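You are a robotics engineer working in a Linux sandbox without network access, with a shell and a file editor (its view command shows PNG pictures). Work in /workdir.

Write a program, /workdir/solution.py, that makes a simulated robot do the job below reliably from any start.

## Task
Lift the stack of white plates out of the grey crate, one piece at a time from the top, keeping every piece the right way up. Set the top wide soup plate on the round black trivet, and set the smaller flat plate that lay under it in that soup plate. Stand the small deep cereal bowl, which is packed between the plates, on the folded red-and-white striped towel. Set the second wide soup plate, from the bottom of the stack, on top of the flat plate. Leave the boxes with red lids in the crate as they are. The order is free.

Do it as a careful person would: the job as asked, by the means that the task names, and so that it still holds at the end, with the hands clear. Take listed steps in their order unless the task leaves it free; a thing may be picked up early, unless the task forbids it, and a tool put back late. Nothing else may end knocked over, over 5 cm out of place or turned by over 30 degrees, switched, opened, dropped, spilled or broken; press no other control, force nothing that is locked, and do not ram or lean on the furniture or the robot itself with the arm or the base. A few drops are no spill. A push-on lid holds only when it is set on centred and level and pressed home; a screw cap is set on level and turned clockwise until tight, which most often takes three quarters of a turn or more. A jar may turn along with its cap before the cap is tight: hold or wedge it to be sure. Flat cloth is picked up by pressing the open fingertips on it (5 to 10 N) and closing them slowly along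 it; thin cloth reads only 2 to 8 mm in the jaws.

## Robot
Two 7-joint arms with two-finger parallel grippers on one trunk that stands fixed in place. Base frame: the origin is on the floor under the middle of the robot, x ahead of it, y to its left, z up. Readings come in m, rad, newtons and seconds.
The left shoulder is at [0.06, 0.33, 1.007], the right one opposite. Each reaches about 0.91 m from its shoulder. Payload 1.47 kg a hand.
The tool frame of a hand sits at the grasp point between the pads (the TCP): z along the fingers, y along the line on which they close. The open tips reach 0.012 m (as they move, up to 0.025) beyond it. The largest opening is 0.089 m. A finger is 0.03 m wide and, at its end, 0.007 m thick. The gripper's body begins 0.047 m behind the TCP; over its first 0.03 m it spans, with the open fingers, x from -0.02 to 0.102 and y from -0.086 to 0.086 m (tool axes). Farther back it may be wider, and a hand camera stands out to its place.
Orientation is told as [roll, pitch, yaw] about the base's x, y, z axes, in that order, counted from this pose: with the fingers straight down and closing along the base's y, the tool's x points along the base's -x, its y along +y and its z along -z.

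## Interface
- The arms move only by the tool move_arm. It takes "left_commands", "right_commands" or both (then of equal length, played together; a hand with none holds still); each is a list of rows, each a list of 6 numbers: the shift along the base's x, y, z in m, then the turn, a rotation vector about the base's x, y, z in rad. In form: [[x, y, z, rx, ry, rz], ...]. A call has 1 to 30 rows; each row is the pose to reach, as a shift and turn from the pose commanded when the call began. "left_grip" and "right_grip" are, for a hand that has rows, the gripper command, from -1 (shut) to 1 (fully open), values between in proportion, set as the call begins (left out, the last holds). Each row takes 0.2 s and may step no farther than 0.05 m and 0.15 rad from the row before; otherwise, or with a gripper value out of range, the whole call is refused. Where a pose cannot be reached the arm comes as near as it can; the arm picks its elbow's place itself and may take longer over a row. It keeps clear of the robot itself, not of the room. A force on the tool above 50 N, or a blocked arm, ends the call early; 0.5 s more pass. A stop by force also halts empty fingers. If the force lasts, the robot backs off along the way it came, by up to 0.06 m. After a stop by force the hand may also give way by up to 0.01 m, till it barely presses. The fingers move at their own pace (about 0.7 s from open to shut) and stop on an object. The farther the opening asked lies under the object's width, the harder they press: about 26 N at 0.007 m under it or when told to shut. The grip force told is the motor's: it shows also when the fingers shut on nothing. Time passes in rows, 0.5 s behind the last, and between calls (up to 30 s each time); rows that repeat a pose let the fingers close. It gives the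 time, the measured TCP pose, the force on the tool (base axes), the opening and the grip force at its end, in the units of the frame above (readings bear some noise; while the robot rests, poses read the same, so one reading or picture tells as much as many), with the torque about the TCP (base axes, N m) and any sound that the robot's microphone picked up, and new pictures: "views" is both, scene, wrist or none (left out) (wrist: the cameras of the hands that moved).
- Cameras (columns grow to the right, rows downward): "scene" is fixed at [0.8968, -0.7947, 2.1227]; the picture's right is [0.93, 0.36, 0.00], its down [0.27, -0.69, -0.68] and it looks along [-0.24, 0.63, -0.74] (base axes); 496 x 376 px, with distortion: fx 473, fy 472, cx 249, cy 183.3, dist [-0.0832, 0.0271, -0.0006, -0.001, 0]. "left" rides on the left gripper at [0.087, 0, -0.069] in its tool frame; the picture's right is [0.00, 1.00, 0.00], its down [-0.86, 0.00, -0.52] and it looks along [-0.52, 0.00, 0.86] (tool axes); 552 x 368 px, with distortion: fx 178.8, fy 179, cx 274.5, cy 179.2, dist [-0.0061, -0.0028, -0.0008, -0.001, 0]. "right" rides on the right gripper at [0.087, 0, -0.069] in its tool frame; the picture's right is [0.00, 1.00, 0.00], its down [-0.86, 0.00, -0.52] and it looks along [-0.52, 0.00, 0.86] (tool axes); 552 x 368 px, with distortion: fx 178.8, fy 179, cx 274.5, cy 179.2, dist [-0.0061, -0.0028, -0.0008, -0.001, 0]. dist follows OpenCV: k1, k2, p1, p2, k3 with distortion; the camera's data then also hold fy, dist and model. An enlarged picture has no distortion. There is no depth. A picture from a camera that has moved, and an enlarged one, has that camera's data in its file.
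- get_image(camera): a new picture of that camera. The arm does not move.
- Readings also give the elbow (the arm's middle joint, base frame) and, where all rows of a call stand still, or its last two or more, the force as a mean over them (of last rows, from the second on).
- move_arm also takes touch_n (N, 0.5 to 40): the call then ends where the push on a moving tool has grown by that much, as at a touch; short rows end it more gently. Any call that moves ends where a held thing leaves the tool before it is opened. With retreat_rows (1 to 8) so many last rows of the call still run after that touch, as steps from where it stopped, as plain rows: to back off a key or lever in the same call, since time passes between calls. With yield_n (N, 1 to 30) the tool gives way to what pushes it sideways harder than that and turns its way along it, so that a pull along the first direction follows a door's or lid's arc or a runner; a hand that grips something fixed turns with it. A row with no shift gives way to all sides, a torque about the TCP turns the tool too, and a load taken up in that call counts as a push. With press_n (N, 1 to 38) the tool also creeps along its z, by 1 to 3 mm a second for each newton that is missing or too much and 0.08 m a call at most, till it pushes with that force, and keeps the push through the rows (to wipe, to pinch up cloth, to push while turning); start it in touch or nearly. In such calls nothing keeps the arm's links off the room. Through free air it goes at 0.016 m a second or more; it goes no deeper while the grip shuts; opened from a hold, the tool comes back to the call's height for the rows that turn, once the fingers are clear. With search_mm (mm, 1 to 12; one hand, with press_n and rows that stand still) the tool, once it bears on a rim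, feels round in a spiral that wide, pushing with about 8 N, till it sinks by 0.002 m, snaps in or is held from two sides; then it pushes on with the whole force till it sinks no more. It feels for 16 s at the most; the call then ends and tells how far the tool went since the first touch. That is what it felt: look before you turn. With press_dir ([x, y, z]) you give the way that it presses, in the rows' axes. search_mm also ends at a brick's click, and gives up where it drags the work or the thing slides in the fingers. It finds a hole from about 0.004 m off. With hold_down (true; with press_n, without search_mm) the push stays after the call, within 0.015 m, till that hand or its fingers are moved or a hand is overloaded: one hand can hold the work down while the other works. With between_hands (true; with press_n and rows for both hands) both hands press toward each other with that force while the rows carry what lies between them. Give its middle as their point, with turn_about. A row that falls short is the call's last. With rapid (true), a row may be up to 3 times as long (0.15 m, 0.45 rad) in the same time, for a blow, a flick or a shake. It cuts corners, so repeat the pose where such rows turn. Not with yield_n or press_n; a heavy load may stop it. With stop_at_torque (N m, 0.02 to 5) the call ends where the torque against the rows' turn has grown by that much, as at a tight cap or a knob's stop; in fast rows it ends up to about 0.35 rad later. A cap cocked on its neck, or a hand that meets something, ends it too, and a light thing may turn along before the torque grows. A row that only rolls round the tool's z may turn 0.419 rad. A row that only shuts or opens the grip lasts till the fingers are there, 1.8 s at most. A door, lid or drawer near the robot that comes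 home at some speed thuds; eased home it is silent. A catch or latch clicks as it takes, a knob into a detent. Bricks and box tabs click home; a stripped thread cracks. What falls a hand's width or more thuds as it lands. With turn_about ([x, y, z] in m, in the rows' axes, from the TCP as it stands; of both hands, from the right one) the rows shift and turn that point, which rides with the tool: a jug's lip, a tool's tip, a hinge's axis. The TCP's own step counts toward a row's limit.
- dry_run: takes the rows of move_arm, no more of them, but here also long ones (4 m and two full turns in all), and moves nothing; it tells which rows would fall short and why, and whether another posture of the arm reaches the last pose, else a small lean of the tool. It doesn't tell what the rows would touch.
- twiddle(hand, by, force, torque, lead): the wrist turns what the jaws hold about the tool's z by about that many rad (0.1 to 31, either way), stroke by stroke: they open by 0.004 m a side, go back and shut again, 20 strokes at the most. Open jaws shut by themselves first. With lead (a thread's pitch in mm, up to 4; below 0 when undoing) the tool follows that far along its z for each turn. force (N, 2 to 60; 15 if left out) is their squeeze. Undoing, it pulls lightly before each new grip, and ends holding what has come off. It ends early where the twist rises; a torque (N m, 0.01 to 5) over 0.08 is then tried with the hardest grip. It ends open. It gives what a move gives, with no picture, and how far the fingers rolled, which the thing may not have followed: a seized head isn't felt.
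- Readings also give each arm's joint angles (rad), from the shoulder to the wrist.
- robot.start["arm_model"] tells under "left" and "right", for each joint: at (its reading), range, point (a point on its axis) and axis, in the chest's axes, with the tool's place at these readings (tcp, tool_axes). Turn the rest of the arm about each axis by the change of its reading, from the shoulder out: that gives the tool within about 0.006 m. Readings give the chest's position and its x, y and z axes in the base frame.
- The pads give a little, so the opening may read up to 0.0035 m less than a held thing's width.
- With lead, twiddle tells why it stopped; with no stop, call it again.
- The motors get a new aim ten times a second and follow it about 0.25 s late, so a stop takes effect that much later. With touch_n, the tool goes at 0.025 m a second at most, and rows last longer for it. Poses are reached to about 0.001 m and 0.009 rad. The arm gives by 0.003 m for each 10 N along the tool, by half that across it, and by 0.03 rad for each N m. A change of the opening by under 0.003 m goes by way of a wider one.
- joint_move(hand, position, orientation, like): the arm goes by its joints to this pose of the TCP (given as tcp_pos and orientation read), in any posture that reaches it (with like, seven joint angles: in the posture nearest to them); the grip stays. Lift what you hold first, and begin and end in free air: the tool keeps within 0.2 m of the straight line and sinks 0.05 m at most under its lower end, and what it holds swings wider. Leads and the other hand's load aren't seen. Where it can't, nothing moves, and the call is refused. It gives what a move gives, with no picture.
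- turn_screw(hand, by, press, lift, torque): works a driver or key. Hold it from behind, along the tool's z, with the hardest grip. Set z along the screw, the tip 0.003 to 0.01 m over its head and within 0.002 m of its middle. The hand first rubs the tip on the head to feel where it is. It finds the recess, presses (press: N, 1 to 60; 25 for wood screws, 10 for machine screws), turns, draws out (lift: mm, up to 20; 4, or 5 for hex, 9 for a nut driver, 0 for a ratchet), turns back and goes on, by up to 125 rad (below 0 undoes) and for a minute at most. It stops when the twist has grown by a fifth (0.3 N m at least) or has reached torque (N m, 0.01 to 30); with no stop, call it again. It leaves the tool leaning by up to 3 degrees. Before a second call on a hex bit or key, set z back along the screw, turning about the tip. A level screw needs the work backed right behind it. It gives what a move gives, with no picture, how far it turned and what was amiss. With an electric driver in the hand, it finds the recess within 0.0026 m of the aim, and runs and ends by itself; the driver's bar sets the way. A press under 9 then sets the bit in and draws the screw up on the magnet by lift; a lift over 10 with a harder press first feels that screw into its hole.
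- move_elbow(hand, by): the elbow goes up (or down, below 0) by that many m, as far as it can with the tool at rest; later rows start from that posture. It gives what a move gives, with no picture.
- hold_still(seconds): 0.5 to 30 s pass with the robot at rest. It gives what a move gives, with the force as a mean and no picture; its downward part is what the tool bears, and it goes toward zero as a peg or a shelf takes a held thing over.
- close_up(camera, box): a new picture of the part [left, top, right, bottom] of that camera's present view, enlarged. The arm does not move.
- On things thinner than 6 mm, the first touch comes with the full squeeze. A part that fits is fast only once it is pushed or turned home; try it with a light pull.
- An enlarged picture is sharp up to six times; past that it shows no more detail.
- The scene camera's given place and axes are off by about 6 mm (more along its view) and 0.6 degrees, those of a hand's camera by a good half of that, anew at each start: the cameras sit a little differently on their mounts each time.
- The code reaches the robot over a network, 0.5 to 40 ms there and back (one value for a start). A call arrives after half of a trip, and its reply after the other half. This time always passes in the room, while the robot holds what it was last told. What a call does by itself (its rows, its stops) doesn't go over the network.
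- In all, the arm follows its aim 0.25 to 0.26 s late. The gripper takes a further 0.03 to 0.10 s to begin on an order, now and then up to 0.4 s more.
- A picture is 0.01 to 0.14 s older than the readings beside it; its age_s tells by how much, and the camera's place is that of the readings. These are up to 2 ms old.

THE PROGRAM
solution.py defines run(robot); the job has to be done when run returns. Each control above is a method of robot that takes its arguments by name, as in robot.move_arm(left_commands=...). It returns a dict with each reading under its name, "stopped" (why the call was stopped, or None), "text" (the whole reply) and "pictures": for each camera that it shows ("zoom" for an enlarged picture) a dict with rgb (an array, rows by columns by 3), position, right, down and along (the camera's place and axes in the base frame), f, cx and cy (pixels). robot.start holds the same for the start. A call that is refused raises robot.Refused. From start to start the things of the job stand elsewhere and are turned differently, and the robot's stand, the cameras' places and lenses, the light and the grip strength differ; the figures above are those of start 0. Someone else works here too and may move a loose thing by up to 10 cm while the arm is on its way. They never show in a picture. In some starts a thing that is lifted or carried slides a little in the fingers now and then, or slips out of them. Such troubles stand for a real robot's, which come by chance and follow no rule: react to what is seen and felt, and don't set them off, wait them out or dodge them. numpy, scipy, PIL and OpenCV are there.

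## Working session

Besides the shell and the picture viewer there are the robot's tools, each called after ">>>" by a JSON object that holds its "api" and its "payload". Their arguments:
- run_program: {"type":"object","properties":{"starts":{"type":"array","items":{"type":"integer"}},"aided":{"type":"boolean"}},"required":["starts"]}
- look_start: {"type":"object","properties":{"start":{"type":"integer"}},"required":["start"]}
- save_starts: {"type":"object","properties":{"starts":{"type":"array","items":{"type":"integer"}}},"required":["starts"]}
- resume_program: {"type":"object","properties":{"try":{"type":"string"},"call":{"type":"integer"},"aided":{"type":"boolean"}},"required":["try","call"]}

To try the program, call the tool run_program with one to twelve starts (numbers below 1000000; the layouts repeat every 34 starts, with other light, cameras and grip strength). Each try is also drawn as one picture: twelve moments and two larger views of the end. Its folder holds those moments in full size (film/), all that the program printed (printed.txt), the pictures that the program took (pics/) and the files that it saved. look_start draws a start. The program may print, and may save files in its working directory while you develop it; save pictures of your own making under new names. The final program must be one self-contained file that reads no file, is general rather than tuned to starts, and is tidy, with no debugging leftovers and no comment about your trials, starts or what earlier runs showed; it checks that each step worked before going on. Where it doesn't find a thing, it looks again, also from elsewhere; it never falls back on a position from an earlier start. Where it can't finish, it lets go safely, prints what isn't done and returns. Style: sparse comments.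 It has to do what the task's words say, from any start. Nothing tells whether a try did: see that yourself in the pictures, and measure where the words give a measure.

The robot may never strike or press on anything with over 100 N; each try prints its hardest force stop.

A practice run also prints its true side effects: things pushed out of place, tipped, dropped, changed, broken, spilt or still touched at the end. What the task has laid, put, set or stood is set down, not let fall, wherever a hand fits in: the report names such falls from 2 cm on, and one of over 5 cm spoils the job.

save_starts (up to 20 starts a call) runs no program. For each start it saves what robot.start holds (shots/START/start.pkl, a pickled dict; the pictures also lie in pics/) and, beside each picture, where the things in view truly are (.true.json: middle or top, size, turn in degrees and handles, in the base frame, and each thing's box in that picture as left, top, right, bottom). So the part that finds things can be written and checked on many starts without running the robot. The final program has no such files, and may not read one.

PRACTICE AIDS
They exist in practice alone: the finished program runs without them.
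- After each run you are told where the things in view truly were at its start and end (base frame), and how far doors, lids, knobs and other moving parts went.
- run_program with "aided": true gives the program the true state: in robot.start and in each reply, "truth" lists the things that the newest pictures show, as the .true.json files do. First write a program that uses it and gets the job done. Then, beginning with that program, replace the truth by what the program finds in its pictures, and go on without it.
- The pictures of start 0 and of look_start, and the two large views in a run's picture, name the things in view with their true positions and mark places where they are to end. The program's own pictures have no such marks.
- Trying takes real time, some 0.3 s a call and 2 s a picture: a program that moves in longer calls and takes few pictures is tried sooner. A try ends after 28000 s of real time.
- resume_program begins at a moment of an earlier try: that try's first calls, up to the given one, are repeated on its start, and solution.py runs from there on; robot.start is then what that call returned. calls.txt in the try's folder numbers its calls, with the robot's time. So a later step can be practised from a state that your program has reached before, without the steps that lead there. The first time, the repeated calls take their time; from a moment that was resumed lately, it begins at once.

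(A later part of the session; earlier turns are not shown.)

```bash
cd /workdir && wc -l job.py wrap.py && cat solution.py && sed -n 1,330p job.py
```

```text
  934 job.py
   44 wrap.py
  978 total
import sys; sys.path.insert(0,'/workdir')
from wrap import run
"""Unpack the crate: plates onto the trivet with the left hand, the bowl onto the towel with the right."""
from contextlib import suppress
from dataclasses import dataclass, field

import cv2
import numpy as np
from scipy.spatial.transform import Rotation

rad = np.radians
UP = np.array([0.0, 0.0, 1.0])
LEVEL = np.array([1.0, 1.0, 0.0])
FINGERS_DOWN = np.diag([-1.0, 1.0, -1.0])

COUNTER = 0.91
MAT_TOP = COUNTER + 0.018
CRATE_SIZE = (0.40, 0.30)
CRATE_TOP = COUNTER + 0.17
TRIVET_RADIUS = 0.09
WORK_AREA = np.array([0.8, 0.05, COUNTER])

OPEN = 0.0888
TIP = 0.0247
REACH = 0.625


class Retry(Exception):
    """A step went wrong, but can be begun again."""


class GiveUp(Exception):
    """The job cannot be finished."""


# ---------------------------------------------------------------- geometry

def unit(v):
    return v / np.maximum(np.linalg.norm(v, axis=-1, keepdims=True), 1e-12)


def turn(vector):
    return Rotation.from_rotvec(vector).as_matrix()


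def heading(angle):
    return np.array([np.cos(angle), np.sin(angle), 0.0])


def apart(a, b):
    return np.linalg.norm((a - b) * LEVEL)


@dataclass
class Pose:
    at: np.ndarray
    axes: np.ndarray = field(default_factory=lambda: np.eye(3))

    def __matmul__(self, other):
        return Pose(self.place(other.at), self.axes @ other.axes)

    def __add__(self, shift):
        return Pose(self.at + shift, self.axes)

    def inverse(self):
        return Pose(-self.at @ self.axes, self.axes.T)

    def place(self, points):
        return self.at + np.asarray(points) @ self.axes.T

    def way_to(self, other):
        return np.r_[other.at - self.at, Rotation.from_matrix(other.axes @ self.axes.T).as_rotvec()]

    def distance(self, other):
        way = self.way_to(other)
        return max(np.linalg.norm(way[:3]), np.linalg.norm(way[3:]) / 8)

    @property
    def z(self):
        return self.axes[:, 2]

    @property
    def tilt(self):
        return np.arccos(min(self.z[2], 1.0))


def wall_axes(azimuth, slope):
    """Down along a wall that falls toward the middle, and its normal on the inner side."""
    out = heading(azimuth)
    return -np.cos(slope) * out - np.sin(slope) * UP, -np.sin(slope) * out + np.cos(slope) * UP


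def tool_axes(y, z):
    return np.column_stack([np.cross(y, z), y, z])


def lookout(camera, bearing, down):
    """Hand pose that puts its camera there, looking that way (degrees)."""
    z, _ = wall_axes(rad(bearing + 180), rad(down - 31))
    axes = tool_axes(heading(rad(bearing - 90)), z)
    return Pose(np.array(camera) - axes @ (0.087, 0, -0.069), axes)


@dataclass
class Block:
    """An obstacle on the counter: a box with rounded upright edges, its pose at the top."""
    pose: Pose
    radius: float
    half: tuple = (0.0, 0.0)

    def clearance(self, centres, radii):
        local = self.pose.inverse().place(centres)
        side = np.abs(local[:, :2]) - self.half
        side = np.linalg.norm(np.maximum(side, 0), axis=1) + np.minimum(side.max(1), 0) - self.radius
        outside = np.hypot(np.maximum(side, 0), np.maximum(local[:, 2], 0))
        return (outside + np.minimum(np.maximum(side, local[:, 2]), 0) - radii).min()


# ---------------------------------------------------------------- vision

def sample(image, uv):
    rows = uv.reshape(-1, uv.shape[-2], 2).astype(np.float32)
    found = cv2.remap(image, rows, None, cv2.INTER_LINEAR, borderMode=cv2.BORDER_REPLICATE)
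    return found.reshape(uv.shape[:-1] + image.shape[2:])


class View:
    """A picture with its camera."""

    def __init__(self, picture):
        axes = np.column_stack([picture['right'], picture['down'], picture['along']])
        self.pose = Pose(np.array(picture['position'], float), axes)
        self.focal = np.array([picture['f'], picture.get('fy', picture['f'])], float)
        self.centre = np.array([picture['cx'], picture['cy']], float)
        self.dist = picture.get('dist', (0, 0, 0, 0, 0))
        self.rgb = cv2.GaussianBlur(picture['rgb'].astype(np.float32), (0, 0), 0.8)
        grey = self.rgb.mean(2)
        self.light = np.log(grey + 0.3 * grey.mean())
        self.slope = np.dstack([cv2.Scharr(self.light, -1, 1, 0), cv2.Scharr(self.light, -1, 0, 1)]) / 32
        self.free = np.pad(np.ones(np.subtract(grey.shape, 6), np.uint8), 3)

    def project(self, points):
        local = (points - self.pose.at) @ self.pose.axes
        x, y = np.moveaxis(np.clip(local[..., :2] / np.maximum(local[..., 2:], 1e-3), -2, 2), -1, 0)
        k1, k2, p1, p2, k3 = self.dist
        r2 = x * x + y * y
        k = 1 + r2 * (k1 + r2 * (k2 + r2 * k3))
        return self.centre + self.focal * np.stack([x * k + 2 * p1 * x * y + p2 * (r2 + 2 * x * x),
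                                                    y * k + p1 * (r2 + 2 * y * y) + 2 * p2 * x * y], -1)

    def hide(self, points):
        """Leave out what lies behind the convex hull of these points."""
        hull = cv2.convexHull(np.round(self.project(points)).astype(np.int32))
        cv2.fillConvexPoly(self.free, hull, 0)
        cv2.polylines(self.free, [hull], True, 0, 4)

    def trace(self, outline, pose):
        """Pixels of an outline, the directions to its darker side, and pixels per metre."""
        points = pose.place(outline.points)
        uv = self.project(points)
        along = unit(self.project(pose.place(outline.points + 1e-4 * outline.tangents)) - uv)
        side = np.sign((self.pose.at - pose.at) @ pose.z) if outline.flat else 1
        out = side * along[:, ::-1] * (-1, 1)
        scale = self.focal[0] / np.maximum((points - self.pose.at) @ self.pose.z, 0.02)
        return uv + out * scale[:, None] * outline.bead, out, np.median(scale)

    def edges(self, uv, out, reach):
        """For each pixel: how far along out the picture darkens, and how far to trust that (0 to 1)."""
        steps = np.arange(-reach, reach + 0.1, 0.5)
        line = uv[:, None] + steps[:, None] * out[:, None]
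        slope = sample(self.slope, line)
        fall = -(slope * out[:, None]).sum(-1)
        fall[(fall < 0.9 * np.linalg.norm(slope, axis=-1)) | (sample(self.free, line) == 0)] = 0
        inner = fall[:, 1:-1]
        peak = (inner >= fall[:, :-2]) & (inner > fall[:, 2:])
        best = 1 + np.argmax(peak * np.sqrt(inner) * (1 - 0.6 * (steps[1:-1] / reach) ** 2), 1)
        rows = np.arange(len(uv))
        a, b, c = (fall[rows, best + k] for k in (-1, 0, 1))
        offset = steps[best] + 0.25 * np.clip((a - c) / np.minimum(a - 2 * b + c, -1e-9), -1, 1)
        return offset, peak[rows, best - 1] * b * b / (b * b + 0.012 ** 2) / (1 + (2.5 * offset / reach) ** 2)

    def share(self, outline, pose, reach=3):
        """How much of the outline's unhidden part shows as an edge."""
        uv, out, _ = self.trace(outline, pose)
        return self.edges(uv, out, reach)[1].sum() / max(sample(self.free, uv).sum(), 0.45 * len(uv))


@dataclass
class Outline:
    """Edge points, brighter on the left of their tangents; bead is the radius of a rounded edge."""
    points: np.ndarray
    tangents: np.ndarray
    bead: float = 0.0
    flat: bool = True


def ring(radius, sign=1, bead=0.0):
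    out = np.array([heading(a) for a in np.arange(120) * np.pi / 60])
    return Outline((radius - bead) * out, sign * np.cross(UP, out), bead)


def straight_edges(ends, flat=True):
    points = [np.linspace(a, b, 20)[2:-2] for a, b in ends]
    return Outline(np.vstack(points), np.vstack([unit(np.gradient(p, axis=0)) for p in points]), flat=flat)


def crate_outline():
    ends = []
    for inset, order in ((0.0, 1), (0.01, -1)):
        corners = np.array([[1, 1, 0], [-1, 1, 0], [-1, -1, 0], [1, -1, 0]])[::order]
        corners = corners * np.r_[np.divide(CRATE_SIZE, 2) - inset, 0]
        ends += zip(corners, np.roll(corners, -1, 0))
    return straight_edges(ends)


def finger_outline():
    """Silhouette edges of the open fingers, in the tool frame."""
    one = np.array([[(-12.5, 0.3, 12), (12.5, 0.3, 12)], [(-15.2, 0.3, -23), (-15.2, 0.3, 10)],
                    [(15.3, 7.2, 10.5), (15.3, 7.2, -4.5)], [(15.3, 3.2, 10.9), (15.3, 6.5, 10.9)]])
    one = one / 1000 + (0, OPEN / 2, 0)
    return straight_edges([*one, *(one * (1, -1, 1))[:, ::-1]], flat=False)


def plane(centre, span, z, step):
    ticks = np.arange(-round(span / step), round(span / step) + 1) * step
    x, y = np.meshgrid(centre[0] + ticks, centre[1] + ticks)
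    return np.dstack([x, y, np.full_like(x, z)])


def search(views, outline, centre, span, heights, yaw=0.0, count=3, step=0.003):
    """The level poses within span of centre where the outline matches best, as (score, pose)."""
    axes = turn(yaw * UP)
    points, inward = outline.points @ axes.T, np.cross(UP, outline.tangents @ axes.T)
    half = int(abs(points).max() / step) + 2
    kernel = np.zeros((2 * half + 1, 2 * half + 1, 2), np.float32)
    np.add.at(kernel, tuple(np.round(points[:, 1::-1] / step).astype(int).T + half), inward[:, :2] / len(points))
    places, scores = [], []
    for z in heights:
        grid = plane(centre, span + half * step, z, step)
        total = 0
        for view in views:
            uv = view.project(grid)
            top = sample(view.light, uv)
            slope = np.dstack([cv2.Sobel(top, -1, 1, 0), cv2.Sobel(top, -1, 0, 1)]) / 8
            slope *= (sample(view.free, uv) / (np.linalg.norm(slope, axis=2) + 0.015))[..., None]
            match = sum(cv2.filter2D(slope[..., k], -1, kernel[..., k]) for k in (0, 1))
            total = total + (match + cv2.dilate(match, np.ones((3, 3)))) / (2 * len(views))
        places.append(grid[half:-half, half:-half])
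        scores.append(total[half:-half, half:-half])
    places, scores = np.reshape(places, (-1, 3)), np.ravel(scores)
    found = []
    for _ in range(count):
        best = scores.argmax()
        found.append((scores[best], Pose(places[best], axes)))
        scores[np.linalg.norm(places - places[best], axis=1) < 0.03] = -1
    return found


LOOSE = (0.02, 0.02, 0.02, 0.08, 0.08, 0.001)
LYING = (0.02, 0.02, 0.002, 0.001, 0.001, 0.05)


def fit(views, outline, pose, spread=LOOSE, first=0.008):
    """Snap an outline onto the edges near it; spread tells how freely it may shift and turn."""
    def moved(x):
        return Pose(pose.at + x[:3], turn(x[3:]) @ pose.axes)

    x = np.zeros(6)
    for reach in np.geomspace(first, 0.001, 7):
        normal = np.diag(np.power(spread, -2.0))
        pull = -normal @ x
        for view in views:
            uv, out, scale = view.trace(outline, moved(x))
            offset, trust = view.edges(uv, out, np.ceil(max(3, reach * scale)))
            moves = np.array([((view.trace(outline, moved(x + 1e-5 * k))[0] - uv) * out).sum(1) / 1e-5
                              for k in np.eye(6)])
            normal += (moves * trust) @ moves.T
            pull += (moves * trust) @ offset
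        x += np.linalg.solve(normal, pull)
    return moved(x)


def share(views, outline, pose):
    return np.mean([view.share(outline, pose) for view in views])


def best_fit(views, outline, seeds, least, plausible=None, **options):
    """The plausible fit that the views bear out best, or None if under least."""
    fits = list(filter(plausible, (fit(views, outline, seed, **options) for seed in seeds)))
    shares = [share(views, outline, pose) for pose in fits]
    return fits[np.argmax(shares)] if fits and max(shares) >= least else None


def find_rim(views, outline, centre, span, heights, others=()):
    """The best rim near centre, at about these heights, that is none of the others; or None."""
    def plausible(pose):
        return (min(heights) - 0.015 < pose.at[2] < max(heights) + 0.015
                and all(np.linalg.norm(pose.at - other.at) > 0.01 for other in others))

    seeds = [pose for _, pose in search(views, outline, centre, span, heights) if plausible(pose)]
    askew = [Pose(seed.at, turn(0.2 * heading(a))) for seed in seeds for a in np.arange(6) * np.pi / 3]
    return best_fit(views, outline, seeds, 0.55, plausible) or best_fit(views, outline, askew, 0.5, plausible, first=0.02)


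def find_trivet(view, centre, span):
    outline = ring(TRIVET_RADIUS, -1)
    seeds = [pose for _, pose in search([view], outline, centre, span, [MAT_TOP - 0.002])]
    return best_fit([view], outline, seeds, 0.6, spread=LYING)


def find_crate(views, centre):
    outline = crate_outline()
    found = [search(views, outline, centre, 0.1, [CRATE_TOP], yaw, 1)[0] for yaw in rad(np.arange(-90, 90, 3))]
    return best_fit(views, outline, [max(found, key=lambda f: f[0])[1]], 0.3, spread=LYING)


def find_towel(view, centre, span, least=0.45):
    """The middle of the patch of thin red stripes on white, or None."""
    step = 0.003
    grid = plane(centre, span + 0.1, MAT_TOP, step)
    uv = view.project(grid)
    red, green, blue = np.moveaxis(sample(view.rgb, uv) + 5, -1, 0)
    free = sample(view.free, uv)
    stripes = cv2.morphologyEx(np.log(red / green), cv2.MORPH_TOPHAT, np.ones((9, 9))) > 0.17
    stripes &= (red > 1.2 * blue) & (cv2.dilate(green, np.ones((9, 9))) > 1.3 * green)
    patch = cv2.morphologyEx(stripes * free, cv2.MORPH_CLOSE, np.ones((15, 15)))
    disc = cv2.getStructuringElement(cv2.MORPH_ELLIPSE, (55, 55)).astype(np.float32)
    score = cv2.filter2D(free * (1.5 * patch - 0.5), -1, disc / disc.sum())
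    if score.max() < least:
        return None
    return Pose(grid[score > score.max() - 0.01].mean(0))
```

```bash
cd /workdir && sed -n 330,960p job.py
```

```text
def find_bottle(view):
    """The green bottle as an obstacle, from where its foot meets the counter; None if there is none."""
    red, green, blue = np.moveaxis(view.rgb, -1, 0)
    mask = (green > 1.3 * np.maximum(red, blue) + 4) * view.free
    grid = plane(WORK_AREA, 0.7, COUNTER + 0.013, 0.003)
    count, labels, stats, _ = cv2.connectedComponentsWithStats(sample(mask, view.project(grid)))
    areas = stats[1:, cv2.CC_STAT_AREA]
    if count < 2 or areas.max() < 300:
        return None
    away = unit((grid[labels == 1 + areas.argmax()].mean(0) - view.pose.at) * LEVEL)
    points = grid[np.isin(labels, 1 + np.flatnonzero(areas > 60))] - view.pose.at * LEVEL
    depth = (points @ away)[abs(points @ np.cross(UP, away)) < 0.02].min()
    return Block(Pose(view.pose.at * LEVEL + (depth + 0.028) * away + (COUNTER + 0.225) * UP), 0.032)


# ---------------------------------------------------------------- the crockery

@dataclass
class Ware:
    radius: float
    height: float    # of the rim over the foot
    foot: float      # radius
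    slope: float     # of the wall under the rim
    lip: float       # from the rim to the middle of that wall, along its normal
    thickness: float
    opening: float   # of the jaws on the way in
    under: float     # room left under the wall on the way in
    bite: float      # how far the fingertips should go past the rim
    least_bite: float

    def __post_init__(self):
        self.outline = ring(self.radius, bead=0.0015)

    def grip(self, azimuth, skew, bite):
        """Hand pose that pinches the wall, in the frame of the rim."""
        down, normal = wall_axes(azimuth, self.slope)
        z = np.cos(skew) * down - np.sin(skew) * np.cross(UP, heading(azimuth))
        axes = tool_axes(normal, z)
        if skew and axes[2, 0] < 0:
            axes = tool_axes(-normal, z)
        edge = (self.radius - 0.0015) * heading(azimuth) + self.lip * normal
        return Pose(edge + (bite - 0.014) * down - (TIP - 0.014) * z, axes)

    def body(self, rim):
        return rim.place(np.vstack([self.outline.points * 1.03, ring(self.foot).points - self.height * UP]))


SOUP = Ware(0.128, 0.046, 0.052, rad(35.5), 0.0017, 0.004, 0.022, 0.0035, 0.041, 0.032)
FLAT = Ware(0.100, 0.019, 0.060, rad(23.0), -0.001, 0.004, 0.022, 0.006, 0.040, 0.026)
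BOWL = Ware(0.075, 0.066, 0.035, rad(76.0), 0.0007, 0.013, 0.034, 0.0105, 0.032, 0.022)


@dataclass
class Piece:
    name: str
    ware: Ware
    rim: Pose = None
    support: Pose = None    # trivet, towel, or the rim of the soup plate on the trivet
    done: bool = False

    def block(self):
        return Block(Pose(self.rim.at), self.ware.radius)


# ---------------------------------------------------------------- the arms

# Spheres round the hand in the tool frame: x, y, z, radius.
HAND = np.array([[0, .018, -.03, .02], [0, -.018, -.03, .02], [0, .047, -.055, .022], [0, -.047, -.055, .022],
                 [0, .02, -.095, .042], [0, -.02, -.095, .042], [0, 0, -.14, .045], [0, 0, -.19, .05],
                 [0, 0, -.25, .06], [.087, 0, -.078, .03]])


class Arm:
    def __init__(self, robot, side, lookouts, folded, ready, stretched):
        """folded and stretched are the arm's postures at its lookouts and at its ready pose."""
        self.robot, self.side = robot, side
        self.lookouts, self.folded, self.ready, self.stretched = lookouts, folded, ready, stretched
        start = robot.start
        self.shoulder = start['chest position'] + np.dot(start['arm_model'][side]['point'][0], start['chest axes'])
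        self.camera_fix = Pose(np.zeros(3))
        self.holding = self.at_work = False
        self.read(start)

    def read(self, reply):
        axes = Rotation.from_euler('xyz', reply[f'{self.side}_orientation']).as_matrix() @ FINGERS_DOWN
        self.pose = Pose(np.array(reply[f'{self.side}_tcp_pos'], float), axes)
        self.width = reply[f'{self.side}_gripper_width']
        self.joints = np.array(reply[f'{self.side}_joint angles'])

    def send(self, rows, width=None, touch=None):
        options = {f'{self.side}_commands': np.asarray(rows, float).tolist()}
        if width is not None:
            options[f'{self.side}_grip'] = float(np.clip(2 * width / OPEN - 1, -1, 1))
        if touch:
            options['touch_n'] = touch
        reply = self.robot.move_arm(**options)
        self.read(reply)
        if self.holding and self.width < 0.0015:
            self.holding = False
            raise Retry('it slipped out of the fingers')
        return reply

    def move(self, goal, step=0.04, swing=0.12, width=None, touch=None, slack=0.005):
        """Go straight to goal, or to within slack of it. With touch, tells whether something was felt."""
        while True:
            way, before = self.pose.way_to(goal), self.pose.distance(goal)
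            count = int(max(np.linalg.norm(way[:3]) / step, np.linalg.norm(way[3:]) / swing)) + 1
            reply = self.send(np.outer(np.arange(1, count + 1)[:30] / count, way), width, touch)
            if reply['stopped']:
                if touch:
                    return True
                raise Retry(f'the {self.side} arm was stopped: {reply["stopped"]}')
            left = self.pose.distance(goal)
            if left < slack:
                return False
            if left > before - 0.002:
                raise Retry(f'the {self.side} arm falls short')

    def swing(self, goal, posture):
        """Go by the joints, so as to end in a known posture."""
        angles = Rotation.from_matrix(goal.axes @ FINGERS_DOWN).as_euler('xyz')
        try:
            self.read(self.robot.joint_move(hand=self.side, position=goal.at.tolist(),
                                            orientation=angles.tolist(), like=posture))
        except self.robot.Refused:
            self.move(goal, slack=0.08)

    def grip(self, width, rows=1):
        self.send(np.zeros((rows, 6)), width)

    def look(self, box=None):
        if box is None:
            view = View(self.robot.get_image(camera=self.side)['pictures'][self.side])
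        else:
            view = View(self.robot.close_up(camera=self.side, box=box)['pictures']['zoom'])
        view.pose = self.pose @ self.camera_fix @ self.pose.inverse() @ view.pose
        return view

    def see(self, box=None):
        """A picture with the hand itself left out."""
        view, w = self.look(box), self.width / 2
        tip = TIP - 0.0125 * (self.width / OPEN) ** 3
        pad = [(x, y, z) for x in (-.015, .015) for y, z in ((w, tip), (w + .007, tip), (w, -.03), (w + .016, -.025))]
        link = [(x, y, z) for x in (-.015, .015) for y, z in ((w, -.02), (w + .02, -.02), (.008, -.06), (.07, -.055))]
        palm = [(.031, y, z) for y, z in ((.04, -.047), (-.04, -.047), (.06, -.07), (-.06, -.07))]
        for part in (pad, link, np.multiply(pad, (1, -1, 1)), np.multiply(link, (1, -1, 1)), palm):
            view.hide(self.pose.place(part))
        return view

    def see_close(self, centre, span):
        """An enlarged picture of the counter round centre."""
        view = self.look()
        uv = view.project(centre + ring(span).points)
        low = np.clip(uv.min(0), 0, np.subtract(view.free.shape[::-1], 100))
        high = np.clip(uv.max(0), low + 100, view.free.shape[::-1])
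        return self.see(np.r_[low, high].astype(int).tolist())

    def unroll(self):
        model = self.robot.start['arm_model'][self.side]
        axis = np.dot(model['axis'][6], self.robot.start['chest axes'])
        self.move(Pose(self.pose.at, turn(-model['at'][6] * axis) @ self.pose.axes), swing=0.14, width=OPEN)

    def calibrate(self):
        """Find how the camera truly sits, from the open fingers seen against the wall."""
        outline = finger_outline()
        for bearing, down in ((0, -4), (15, -12), (-15, 4)):
            self.move(lookout(self.lookouts[0].at + (-0.1, 0, 0.15), bearing, down))
            views = [self.look([166, 170, 386, 316])]
            seeds = [self.pose + self.pose.axes @ (x, 0, z) for x in (-.005, 0, .005) for z in (-.006, 0, .006)]
            seen = best_fit(views, outline, seeds, 0.75, spread=[0.004] * 3 + [0.005] * 3, first=0.006)
            if seen:
                self.camera_fix = seen.inverse() @ self.pose
                return
        print(f'The {self.side} camera could not be checked against the fingers.')

    def rise(self, height):
        if self.pose.at[2] < height:
            self.move(self.within_reach(self.pose + (height - self.pose.at[2]) * UP), slack=0.04)

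    def advance(self):
        self.at_work = True
        for _ in range(3):
            self.swing(self.ready, self.stretched)
            if abs(self.joints - self.stretched).max() < 1.0:
                break

    def withdraw(self, index=0):
        """Rise clear of the counter and go to a lookout."""
        if self.at_work:
            self.rise(self.ready.at[2] - 0.04)
            self.move(self.ready, slack=0.06)
            self.at_work = False
        if self.pose.distance(self.lookouts[index]) > 0.01:
            self.swing(self.lookouts[index], self.folded)
        if self.width < OPEN - 0.003:
            self.grip(OPEN)

    def wrist(self, pose):
        way = pose.at - 0.247 * pose.z - self.shoulder
        return way - 0.076 * unit(way - (way @ pose.z) * pose.z)

    def overreach(self, pose):
        return max(0.0, np.linalg.norm(self.wrist(pose)) - REACH)

    def within_reach(self, pose):
        inward = unit((self.shoulder - pose.at) * LEVEL)
        for _ in range(30):
            if not self.overreach(pose):
                break
            pose = pose + 0.005 * inward
        return pose

    def clearance(self, pose, blocks):
        """Least distance from hand and forearm to the counter and the blocks."""
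        wrist = self.wrist(pose)
        length, along = min(np.linalg.norm(wrist), 0.648), unit(wrist)
        upper = (length ** 2 + 0.298 ** 2 - 0.351 ** 2) / (2 * length)
        elbow = upper * along + np.sqrt(max(0.298 ** 2 - upper ** 2, 0)) * unit(UP - along[2] * along)
        centres = np.vstack([pose.place(HAND[:, :3]), self.shoulder + np.linspace(wrist, elbow, 5)[:3]])
        radii = np.r_[HAND[:, 3], [0.06] * 3]
        return min([(centres[:, 2] - radii).min() - COUNTER] + [b.clearance(centres, radii) for b in blocks])

    def best_side(self, rim, grip_at, blocks, rise, preferred):
        """The azimuth on a rim that is reached best, and what speaks against it."""
        def cost(azimuth):
            pose = rim @ grip_at(azimuth)
            return (10 * self.overreach(pose + rise * UP) + 10 * max(0, 0.025 - self.clearance(pose, blocks))
                    + 0.05 * abs(azimuth - facing - preferred))

        facing = np.arctan2(*(self.shoulder - rim.at)[1::-1])
        return min((cost(a), a) for a in facing + rad(np.arange(-100, 101, 4)))[::-1]


# ---------------------------------------------------------------- the job

@dataclass
class Hold:
    """How a piece sits in the fingers."""
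    arm: Arm
    ware: Ware
    azimuth: float
    skew: float
    bite: float
    width: float = 0.0
    droop: float = 0.0

    def grip(self, azimuth):
        return self.ware.grip(azimuth, self.skew, self.bite)

    def approach(self, back):
        """The pose of the open hand, that far back from the grip, in the frame of the rim."""
        down, normal = wall_axes(self.azimuth, self.ware.slope)
        lift = (self.ware.opening - self.ware.thickness) / 2 - self.ware.under
        return self.grip(self.azimuth) + (lift * normal - back * down)

    def firm(self):
        return self.bite > self.ware.least_bite and self.droop < 0.015 and self.arm.width < self.width + 0.004


class Job:
    def __init__(self, robot):
        self.refused = robot.Refused
        self.left = Arm(robot, 'left',
                        [lookout((0.42, 0.25, 1.42), -20, 50), lookout((0.31, 0.58, 1.43), -25, 56),
                         lookout((0.52, 0.36, 1.45), -25, 58), lookout((0.45, 0.10, 1.48), 0, 55)],
                        [0.4, -0.9, -0.15, 2.4, 0.0, 0.4, -0.1],
                        Pose(np.array([0.74, 0.2, 1.3]), tool_axes(*wall_axes(rad(160), rad(33))[::-1])),
                        [0.15, 0.25, 0.0, 1.3, 0.25, 0.7, 1.3])
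        self.right = Arm(robot, 'right',
                         [lookout((0.40, -0.40, 1.45), 35, 48), lookout((0.50, -0.45, 1.48), 40, 52)],
                         [0.6, -1.0, -0.55, 2.2, 0.2, 0.8, -0.7],
                         lookout((0.70, -0.22, 1.42), 15, 85),
                         [0.15, 0.25, 0.0, 1.0, 0.1, 1.3, -0.1])
        self.top = Piece('the top soup plate', SOUP)
        self.flat = Piece('the flat plate', FLAT)
        self.bowl = Piece('the cereal bowl', BOWL)
        self.bottom = Piece('the second soup plate', SOUP)
        self.pieces = [self.top, self.flat, self.bowl, self.bottom]
        self.stack = self.crate = self.bottle = None

    # ------------------------------------------------------------ finding

    def lookouts(self):
        """Pairs of pictures from the two hands, each pair from another side."""
        for left, right in ((0, 0), (2, 1), (3, 0), (1, 1)):
            self.right.withdraw(right)
            self.left.withdraw(left)
            yield self.left.see(), self.right.see()

    def survey(self):
        heights = np.arange(CRATE_TOP, CRATE_TOP + 0.2, 0.005)
        for views in self.lookouts():
            rims = [fit(views, SOUP.outline, pose) for _, pose in search(views, SOUP.outline, WORK_AREA, 0.36, heights)]
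            rims = sorted((r for r in rims if share(views, SOUP.outline, r) > 0.35), key=lambda r: r.at[2])
            crate = rims and share(views, SOUP.outline, rims[-1]) > 0.5 and find_crate(views, rims[0].at)
            if crate:
                self.top.rim, self.stack = rims[-1], rims[0].at * LEVEL + rims[-1].at[2] * UP
                self.crate = Block(crate, 0.0, np.divide(CRATE_SIZE, 2))
                self.bottle = find_bottle(views[0])
                return
        raise GiveUp('the stack in its crate was not found')

    def find_piece(self, piece, views):
        """Look for a piece where it was last, then in the stack, then all over the counter."""
        others = [p.rim for p in self.pieces if p is not piece and p.ware is piece.ware and p.done]
        low = np.arange(0, 0.055, 0.005) + COUNTER + piece.ware.height
        high = np.arange(self.stack[2] - 0.04 if piece is self.top else CRATE_TOP, self.stack[2] + 0.02, 0.005)
        tries = [(views, self.stack, 0.12, high), (views[:1], WORK_AREA, 0.45, low), (views[1:], WORK_AREA, 0.45, low)]
        if piece.rim and piece.rim.at[2] < CRATE_TOP:
            tries.insert(0, (views[:1], piece.rim.at, 0.12, low))
        elif piece.rim:
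            tries.insert(0, (views, piece.rim.at, 0.12, piece.rim.at[2] + np.arange(-0.02, 0.021, 0.005)))
        for seen_in, centre, span, heights in tries:
            rim = find_rim(seen_in, piece.ware.outline, centre, span, heights, others)
            if rim:
                return rim
        return None

    def locate(self, piece):
        """Find a piece and what it goes on, from as many sides as it takes."""
        rim = support = None
        for views in self.lookouts():
            rim = rim or self.find_piece(piece, views)
            if rim and piece.support and apart(rim.at, piece.support.at) < 0.12:
                support = piece.support
            support = support or self.find_support(piece, views[0], None)
            if rim and support:
                piece.rim, piece.support = rim, support
                return
        if not (rim and piece.support):
            raise GiveUp(f'the place for {piece.name} was not found' if rim else f'{piece.name} was not found')
        piece.rim = rim

    def nested(self, piece):
        return piece is self.flat or piece is self.bottom

    def neighbours(self, piece):
        """What stands round the place of a piece."""
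        others = [self.top] if piece is self.bowl else [self.bowl]
        return [self.crate] + [self.bottle] * bool(self.bottle) + [p.block() for p in others if p.done]

    def find_support(self, piece, view, near):
        centre, span = (near.at, 0.13) if near else (WORK_AREA, 0.45)
        if piece is self.top:
            return find_trivet(view, centre, span)
        if piece is self.bowl:
            return find_towel(view, centre, span)
        rim = find_rim([view], SOUP.outline, centre, span, [MAT_TOP + SOUP.height])
        self.top.rim = rim or self.top.rim
        return rim

    def clear_spot(self, piece, middle, margin):
        """The point nearest to middle where the piece keeps about that margin from its neighbours."""
        def cost(spot):
            room = min(b.clearance(spot[None] * LEVEL, piece.ware.radius) for b in self.neighbours(piece))
            return apart(spot, middle) + 5 * max(0, margin - room)

        return min(plane(middle, 0.018, middle[2], 0.002).reshape(-1, 3), key=cost)

    def seat(self, piece):
        """Where the rim of the piece is to end."""
        if self.nested(piece):
            return Pose(piece.support.at + (-0.0155 if piece is self.flat else 0.0165) * UP)
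        return Pose(self.clear_spot(piece, piece.support.at * LEVEL + (MAT_TOP + piece.ware.height) * UP, 0.006))

    def measure(self, hold, views):
        """See how far the held piece has slid or sagged; gives its rim."""
        ware, hand = hold.ware, hold.arm.pose
        down = wall_axes(0.0, ware.slope)[0]
        seeds = []
        for bite in np.arange(0.008, hold.bite + 0.02, 0.004):
            level = hand @ ware.grip(0.0, hold.skew, bite).inverse()
            tips = Pose(ware.radius * heading(0.0) + bite * down)
            for sag in rad(np.arange(-3, 43, 3)):
                seeds.append(level @ tips @ Pose(np.zeros(3), turn((0, -sag, 0))) @ tips.inverse())
        seeds.sort(key=lambda seed: -share(views, ware.outline, seed))
        rim = best_fit(views, ware.outline, seeds[:3], 0.3)
        level = hand @ hold.grip(0.0).inverse()
        if rim is None:
            return level
        pads = hand.place((0, 0, TIP - 0.014)) - rim.at
        edge = (ware.radius - 0.0015) * unit(pads - (pads @ rim.z) * rim.z)
        bite = (pads - edge) @ level.axes @ down + 0.014
        if abs(bite - hold.bite) > 0.004:
            hold.bite = float(np.clip(bite, 0.005, 0.06))
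            level = hand @ hold.grip(0.0).inverse()
        hold.droop = max(0.0, ware.body(level)[:, 2].min() - ware.body(rim)[:, 2].min())
        return rim

    # ------------------------------------------------------------ handling

    def plan_hold(self, piece):
        ware, blocks = piece.ware, self.neighbours(piece)

        def side(arm, rim, skew, rise, preferred):
            return arm.best_side(rim, lambda azimuth: ware.grip(azimuth, skew, ware.bite), blocks, rise, rad(preferred))

        if piece is not self.bowl:
            azimuth, _ = side(self.left, piece.rim, 0.0, 0.04, 20 if piece is self.top else -20)
            return Hold(self.left, ware, azimuth, 0.0, ware.bite)
        options = []
        for skew in rad(np.arange(25, 56, 5)):
            azimuth, here = side(self.right, piece.rim, skew, 0.07, -30)
            _, there = side(self.right, self.seat(piece), skew, 0.18, -30)
            options.append((here + there + 0.1 * skew, azimuth, skew))
        return Hold(self.right, ware, *min(options)[1:], ware.bite)

    def aim(self, piece, hold):
        """Find the rim anew from close by, and how deep a grip there is room for."""
        rim = best_fit([hold.arm.see()], piece.ware.outline, [piece.rim], 0.5, first=0.012)
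        if rim is None or np.linalg.norm(rim.at - piece.rim.at) > 0.02:
            raise Retry('it is not where it was')
        piece.rim, hold.bite = rim, piece.ware.bite
        if piece is self.flat:
            hold.bite = np.clip(0.022 + (rim.at - self.stack) @ heading(hold.azimuth), 0.015, FLAT.bite)
        elif rim.at[2] < MAT_TOP + piece.ware.height - 0.005:
            hold.bite -= 0.008

    def grasp(self, piece, hold):
        arm, ware = hold.arm, hold.ware
        above = piece.rim @ hold.approach(hold.bite + 0.05) + 0.04 * UP
        if above.at[2] < CRATE_TOP + 0.1:
            arm.move(arm.within_reach(above + (CRATE_TOP + 0.15 - above.at[2]) * UP), slack=0.03)
        arm.move(arm.within_reach(above), width=ware.opening, slack=0.02)
        for gap in (0.015, 0.003):
            self.aim(piece, hold)
            arm.move(piece.rim @ hold.approach(hold.bite + gap), step=0.02)
        goal = piece.rim @ hold.approach(0)
        if arm.move(goal, step=0.004, touch=3.5):
            short = np.linalg.norm(goal.at - arm.pose.at)
            if short > 0.012:
                arm.move(piece.rim @ hold.approach(hold.bite + 0.03), step=0.01)
                raise Retry('the fingers met something on the way in')
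            hold.bite -= short
        arm.move(piece.rim @ hold.grip(hold.azimuth) + 0.001 * UP, width=ware.thickness + 0.007)
        arm.grip(0.0, rows=3)
        if not 0.002 < arm.width < ware.thickness + 0.008:
            self.let_go(hold)
            raise Retry('the fingers did not close on the rim')
        arm.holding, hold.width = True, arm.width

    def draw_out(self, piece, hold):
        """Shift the flat plate on the bowl, so that it juts out far enough for a deep grip."""
        arm = hold.arm
        shift = (FLAT.bite - hold.bite) * heading(hold.azimuth)
        arm.move(arm.pose + 0.008 * UP, step=0.004)
        arm.move(arm.pose + shift, step=0.006)
        arm.move(arm.pose + -0.018 * UP, step=0.002, touch=2)
        self.let_go(hold)
        piece.rim += shift

    def pick(self, piece, hold):
        hold.arm.advance()
        self.grasp(piece, hold)
        for _ in range(2):
            if piece is self.flat and hold.bite < FLAT.bite - 0.007:
                self.draw_out(piece, hold)
                self.grasp(piece, hold)

    def tilted(self, piece, hold, azimuth):
        """The grip with the near edge raised, to leave room for the lower finger over a plate below."""
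        tilt = rad(13 if piece is self.flat else 6 if piece is self.bottom else 0)
        lean = (FLAT.radius if piece is self.flat else SOUP.foot) * np.sin(tilt)
        return Pose(lean * UP, turn(tilt * np.cross(heading(azimuth), UP))) @ hold.grip(azimuth)

    def lift(self, piece, hold, insist):
        """Lift the piece clear of the stack in two steps, seeing that it stays firm."""
        arm = hold.arm
        high = Pose(piece.rim.at * LEVEL + (max(piece.rim.at[2], CRATE_TOP + 0.04) + 0.11) * UP)
        for goal, step in ((arm.pose + 0.035 * UP, 0.008), (high @ self.tilted(piece, hold, hold.azimuth), 0.02)):
            arm.move(arm.within_reach(goal), step, slack=0.04)
            self.measure(hold, [self.left.see(), self.right.see()])
            if not (hold.firm() or insist):
                raise Retry('it slid in the fingers')

    def carry(self, piece, hold):
        """Bring the piece close over its support, which is looked at anew on the way. Gives the grip's azimuth."""
        arm = hold.arm
        for rise in (0.26, 0.11, 0.11, 0.11):
            entry = Pose(self.clear_spot(piece, self.seat(piece).at, 0.018))
            azimuth, _ = arm.best_side(entry, lambda a: self.tilted(piece, hold, a), self.neighbours(piece), 0.15, rad(-28))
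            goal = entry @ self.tilted(piece, hold, azimuth) + (rise + hold.droop * (rise < 0.2)) * UP
            arm.move(arm.within_reach(goal), step=0.025, slack=0.04)
            views = [self.left.see() if arm is self.left else self.left.see_close(entry.at, 0.22), self.right.see()]
            views[0].hide(hold.ware.body(self.measure(hold, views)))
            seen = self.find_support(piece, views[0], piece.support)
            moved = seen and apart(seen.at, piece.support.at) > 0.012
            piece.support = seen or piece.support
            if rise < 0.2 and not moved:
                break
        arm.move(entry @ self.tilted(piece, hold, azimuth) + (0.025 + hold.droop) * UP, step=0.02, slack=0.015)
        return azimuth

    def set_down(self, hold, goal):
        arm = hold.arm
        if arm.pose.at[2] > goal.at[2] + 0.015 + hold.droop:
            arm.move(goal + (0.018 + hold.droop) * UP, step=0.01, slack=0.01)
        for _ in range(5):
            if not arm.move(goal + -0.022 * UP, step=0.003, touch=2.5):
                raise Retry('there is nothing under it')
            if arm.pose.at[2] < goal.at[2] + 0.008:
                return
        if arm.pose.at[2] > goal.at[2] + 0.02:
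            raise Retry('it does not go down')

    def put_back(self, piece, hold):
        """Set a held piece down where it was taken from, or failing that on whatever is under it."""
        arm = hold.arm
        goal = piece.rim @ hold.grip(hold.azimuth)
        try:
            if apart(arm.pose.at, goal.at) > 0.03:
                arm.rise(goal.at[2] + 0.1)
                arm.move(arm.within_reach(goal + 0.11 * UP), step=0.02, slack=0.04)
            self.set_down(hold, goal)
        except Retry:
            if arm.holding:
                arm.move(arm.pose + (COUNTER - arm.pose.at[2]) * UP, step=0.005, touch=4)
        self.let_go(hold)

    def let_go(self, hold):
        arm, ware = hold.arm, hold.ware
        down, normal = np.dot(wall_axes(0.0, ware.slope), (arm.pose @ hold.grip(0.0).inverse()).axes.T)
        arm.holding = False
        arm.grip(ware.thickness + 0.008, rows=2)
        arm.move(arm.pose + 0.003 * normal, width=ware.thickness + 0.016)
        arm.move(arm.pose + -(hold.bite + 0.02) * down, step=0.01)

    def let_in(self, piece, hold, azimuth):
        """Let a tilted plate down into the one below over the lower finger, and draw that out along the wall."""
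        arm, below, out = hold.arm, piece.support, heading(azimuth)

        def finger(point, slope, width, behind=0.0):
            down, normal = wall_axes(azimuth, slope)
            return Pose(point - (TIP - behind) * down + width / 2 * normal, tool_axes(normal, down))

        def over_wall(radius, gap):
            return below.at + radius * out + ((radius - SOUP.radius) * np.tan(SOUP.slope) + gap) * UP

        arm.holding = False
        edge = arm.pose.place((0, -arm.width / 2, TIP - hold.bite))
        arm.move(finger(edge, np.arcsin(-arm.pose.z[2]), 0.012, hold.bite), width=0.012)
        if piece is self.flat:
            arm.move(finger(edge, np.arcsin(-arm.pose.z[2]), 0.026, hold.bite), width=0.026)
            arm.move(finger(edge, rad(54), 0.026, hold.bite), swing=0.05)
            path = [(0.088, 0.022, 62, 0.026), (0.110, 0.020, 62, 0.026)]
        else:
            path = [(0.112, 0.020, 45, 0.016), (0.132, 0.018, 50, 0.016)]
        for radius, gap, slope, width in path:
            arm.move(finger(over_wall(radius, gap), rad(slope), width), step=0.003, swing=0.05, width=width)
        arm.move(arm.pose + -0.03 * arm.pose.z, step=0.01)

    def transfer(self, piece, insist):
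        hold = self.plan_hold(piece)
        if piece is self.bowl:
            self.left.withdraw(1)
        try:
            self.pick(piece, hold)
            self.lift(piece, hold, insist)
            azimuth = self.carry(piece, hold)
            self.set_down(hold, self.seat(piece) @ self.tilted(piece, hold, azimuth))
        except (Retry, self.refused):
            if hold.arm.holding:
                self.put_back(piece, hold)
            raise
        piece.rim = self.seat(piece)
        if self.nested(piece):
            self.let_in(piece, hold, azimuth)
        else:
            self.let_go(hold)

    def shift(self, piece):
        """Bring one piece to its place and see that it sits right, trying again where a step fails."""
        piece.done = False
        for attempt in range(9):
            try:
                self.locate(piece)
                if np.linalg.norm(piece.rim.at - self.seat(piece).at) < 0.025 and piece.rim.tilt < rad(10):
                    piece.done = True
                    return
                self.transfer(piece, insist=attempt >= 5)
            except Retry as error:
                print(f'Trying {piece.name} again: {error}.')
        raise GiveUp(f'{piece.name} could not be brought to its place')

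    def run(self):
        try:
            for arm in (self.right, self.left):
                arm.unroll()
                arm.move(arm.lookouts[0], slack=0.05)
                arm.calibrate()
            self.survey()
            for piece in self.pieces + [self.bowl]:
                self.shift(piece)
        except (GiveUp, Retry, self.refused) as error:
            print(f'Stopped: {error}. Not in place:', ', '.join(p.name for p in self.pieces if not p.done))
            for arm in (self.right, self.left):
                with suppress(Retry, self.refused):
                    if not arm.holding:
                        arm.withdraw()


def run(robot):
    Job(robot).run()
```

```bash
cd /workdir && cat wrap.py summ.py slides.py; ls runs | tail -20
```

```text
"""development wrapper: runs job.py, logs calls and the truth (never passed on to the job)"""
import sys,pickle,inspect,time,traceback,numpy as np
sys.path.insert(0,'/workdir')
import job
np.set_printoptions(precision=3,suppress=True,linewidth=200)
NAMES=('striped soup bowl','side plate','cereal bowl','trivet','folded tea towel','dish soap','plastic crate','oblong box lid','square box lid')
class Proxy:
    def __init__(s,robot): s.robot=robot; s.start=robot.start; s.Refused=robot.Refused; s.log=[]; s.prev=set(); s.n=0; s.state=robot.start
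    def __getattr__(s,name):
        def call(**kw):
            who=[f.function for f in inspect.stack(0)[1:] if f.filename.endswith('job.py') and f.function not in('send','move','look','see','run','shift','<lambda>','transfer','lookouts','locate')]
            tag='<'.join(who[:2]); s.n+=1
            r=getattr(s.robot,name)(**kw)
            if 'clock' in r:
                s.state=r; h=kw.get('hand') or ('left' if 'left_commands' in kw else 'right')
                ex={k[:34]:str(v)[:70] for k,v in r.items() if 'joints allow' not in k and not k.startswith(('left_','right_','chest')) and k not in('text','truth','pictures','clock','stopped')}
                if ex or not tag.startswith(('grip<withdraw','unroll','calibrate')):
                    print(s.n,'%.0f'%r['clock'],h[0],tag if name=='move_arm' else name,r[h+'_tcp_pos'],'F',r[h+'_wrist_force'],'T%.2f'%np.linalg.norm(r[h+'_torque']),'w',r[h+'_gripper_width'],'q',np.round(np.array(r[h+'_joint angles'])[[0,1,4,5]],1),ex or '')
            if r.get('pictures'):
                s.log.append(dict(r,state=s.state,tag=tag,n=s.n,cam=kw.get('camera')))
                cur=set('%s %s t%s'%(t['name'][:8],t['centre'],t.get('tilt')) for t in r.get('truth') or [] if t['name'] in NAMES)
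                if cur-s.prev: print('      ',' | '.join(sorted(cur-s.prev)))
                s.prev|=cur
            return {k:v for k,v in r.items() if k!='truth'}
        return call
def spy(owner,name,show):
    f=getattr(owner,name)
    def g(*a,**k):
        r=f(*a,**k); t=show(a,r)
        if t: print('   ~',name,t)
        return r
    setattr(owner,name,g)
P=lambda p:'None' if p is None else '%s t%.0f'%(np.round(p.at,4).tolist(),np.degrees(p.tilt))
def run(robot):
    sys.stdout=open('trace.txt','w',buffering=1)
    spy(job,'best_fit',lambda a,r:P(r)+(' %s'%np.array([v.share(a[1],r) for v in a[0]]) if r else '')+' r%.3f'%np.linalg.norm(a[1].points[0]))
    spy(job,'find_towel',lambda a,r:P(r)); spy(job,'find_bottle',lambda a,r:r and P(r.pose))
    spy(job.Job,'measure',lambda a,r:'bite %.4f droop %.3f'%(a[1].bite,a[1].droop))
    spy(job.Job,'plan_hold',lambda a,r:'az %.0f skew %.0f'%(np.degrees(r.azimuth)%360,np.degrees(r.skew)))
    spy(job.Job,'survey',lambda a,r:'stack %s'%a[0].stack); spy(job.Job,'grasp',lambda a,r:'bite %.4f'%a[2].bite)
    p=Proxy(robot)
    try: job.run(p)
    except Exception: traceback.print_exc(file=sys.stdout); raise
    finally: pickle.dump(p.log,open('log.pkl','wb'))
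import sys,re,pickle,glob,os,numpy as np
def final(d):
    L=pickle.load(open(d+'/log.pkl','rb')); last={}; first={}
    for r in L:
        tr=r.get('truth') or []
        for n in set(t['name'] for t in tr):
            v=sorted([t for t in tr if t['name']==n],key=lambda t:t['centre'][2])
            if n=='striped soup bowl' and len(v)<2 and n in last:
                t=v[0]; o=last[n]; k=int(np.argmin([np.linalg.norm(np.subtract(a['centre'],t['centre'])) for a in o]))
                if len(o)==2 and o[1]['centre'][2]>1.0 and t['centre'][2]>0.96: k=1
                o=list(o); o[k]=t; v=sorted(o,key=lambda t:t['centre'][2])
            last[n]=v; first.setdefault(n,v)
    return first,last
for d in sorted(sum([glob.glob('runs/%s_*'%a) for a in sys.argv[1:]],[]),key=lambda d:(d[:8],int(d.split('start')[1]))):
    if not os.path.exists(d+'/log.pkl'): print(d,'no log'); continue
    f,l=final(d); T=open(d+'/trace.txt').read()
    def off(a,b): return '%2.0f/t%s'%(1000*np.linalg.norm(np.subtract(a['centre'],b['centre'])[:2]),a.get('tilt'))
    try:
        s=l['striped soup bowl']; o='top %s flat %s last %s bowl %s'%(off(s[0],l['trivet'][0]),off(l['side plate'][0],s[0]),off(s[1],s[0]),off(l['cereal bowl'][0],l['folded tea towel'][0]))
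    except Exception as e: o=repr(e)
    b=[]; 
    for blk in T.split('~ plan_hold')[1:]:
        m=re.findall(r'measure bite ([\d.]+) droop ([\d.]+)',blk)
        b.append('-'.join('%.0f%s'%(1000*float(x),'v%.0f'%(1000*float(y)) if float(y)>0.008 else '') for x,y in m))
    mv=[n for n in('trivet','folded tea towel') if n in f and np.linalg.norm(np.subtract(f[n][0]['centre'],l[n][0]['centre']))>0.008]
    print(d[5:],o,'|',' '.join(b),'|',*re.findall(r'^(?:Trying|Stopped|Traceback|The ).*',T,re.M),*re.findall(r"'heard': '(.*?)'",T),*(['moved',mv] if mv else []),'short%d'%T.count('out of reach') if 'out of reach' in T else '')
import pickle,sys,glob,numpy as np
from job import *
np.set_printoptions(precision=0,suppress=True,linewidth=200)
for d in sorted(sum([glob.glob('runs/%s'%a) for a in sys.argv[1:]],[])):
    log=pickle.load(open(d+'/log.pkl','rb')); seen=set(); rows=[]; prev=None
    for r in log:
        tag=r['tag'].split('<')[0]; st=r['state']
        if tag in('pick','aim'): 
            if rows: 
                if np.ptp([x[1] for x in rows],axis=0).max()>4 or rows[0][2]>3: print(d[5:],rows[0][0],'F%.0f'%rows[0][5],' '.join('%s t%d w%.0f @%.0f'%(x[1],x[2],x[3],x[4]) for x in rows))
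            rows=[]
        if tag not in('lift','carry','inspect') : continue
        for h in('left','right'):
            if st[h+'_gripper_width']<0.03:
                p=np.array(st[h+'_tcp_pos']); R=Rotation.from_euler('xyz',st[h+'_orientation']).as_matrix()@FINGERS_DOWN
                c=[t for t in r.get('truth') or [] if t['name'] in('striped soup bowl','side plate','cereal bowl') and np.linalg.norm(t['centre']-p)<0.15 and (t['name']=='cereal bowl')==(h=='right')]
                if c and st['clock'] not in seen and r['cam']==h:
                    t=max(c,key=lambda t:t['centre'][2]); seen.add(st['clock'])
                    rows.append((t['name'][:6],1000*R.T@(t['centre']-p),t.get('tilt',0),1000*st[h+'_gripper_width'],st['clock'],st[h+'_finger_force']))
    if rows and (np.ptp([x[1] for x in rows],axis=0).max()>4 or rows[0][2]>3): print(d[5:],rows[0][0],'F%.0f'%rows[0][5],' '.join('%s t%d w%.0f @%.0f'%(x[1],x[2],x[3],x[4]) for x in rows))
016_start3
016_start30
016_start4
016_start6
016_start8
016_start9
017_start0
017_start6
018_start11
018_start15
018_start16
018_start19
018_start20
018_start21
018_start22
018_start3
018_start4
018_start6
018_start8
018_start9
```

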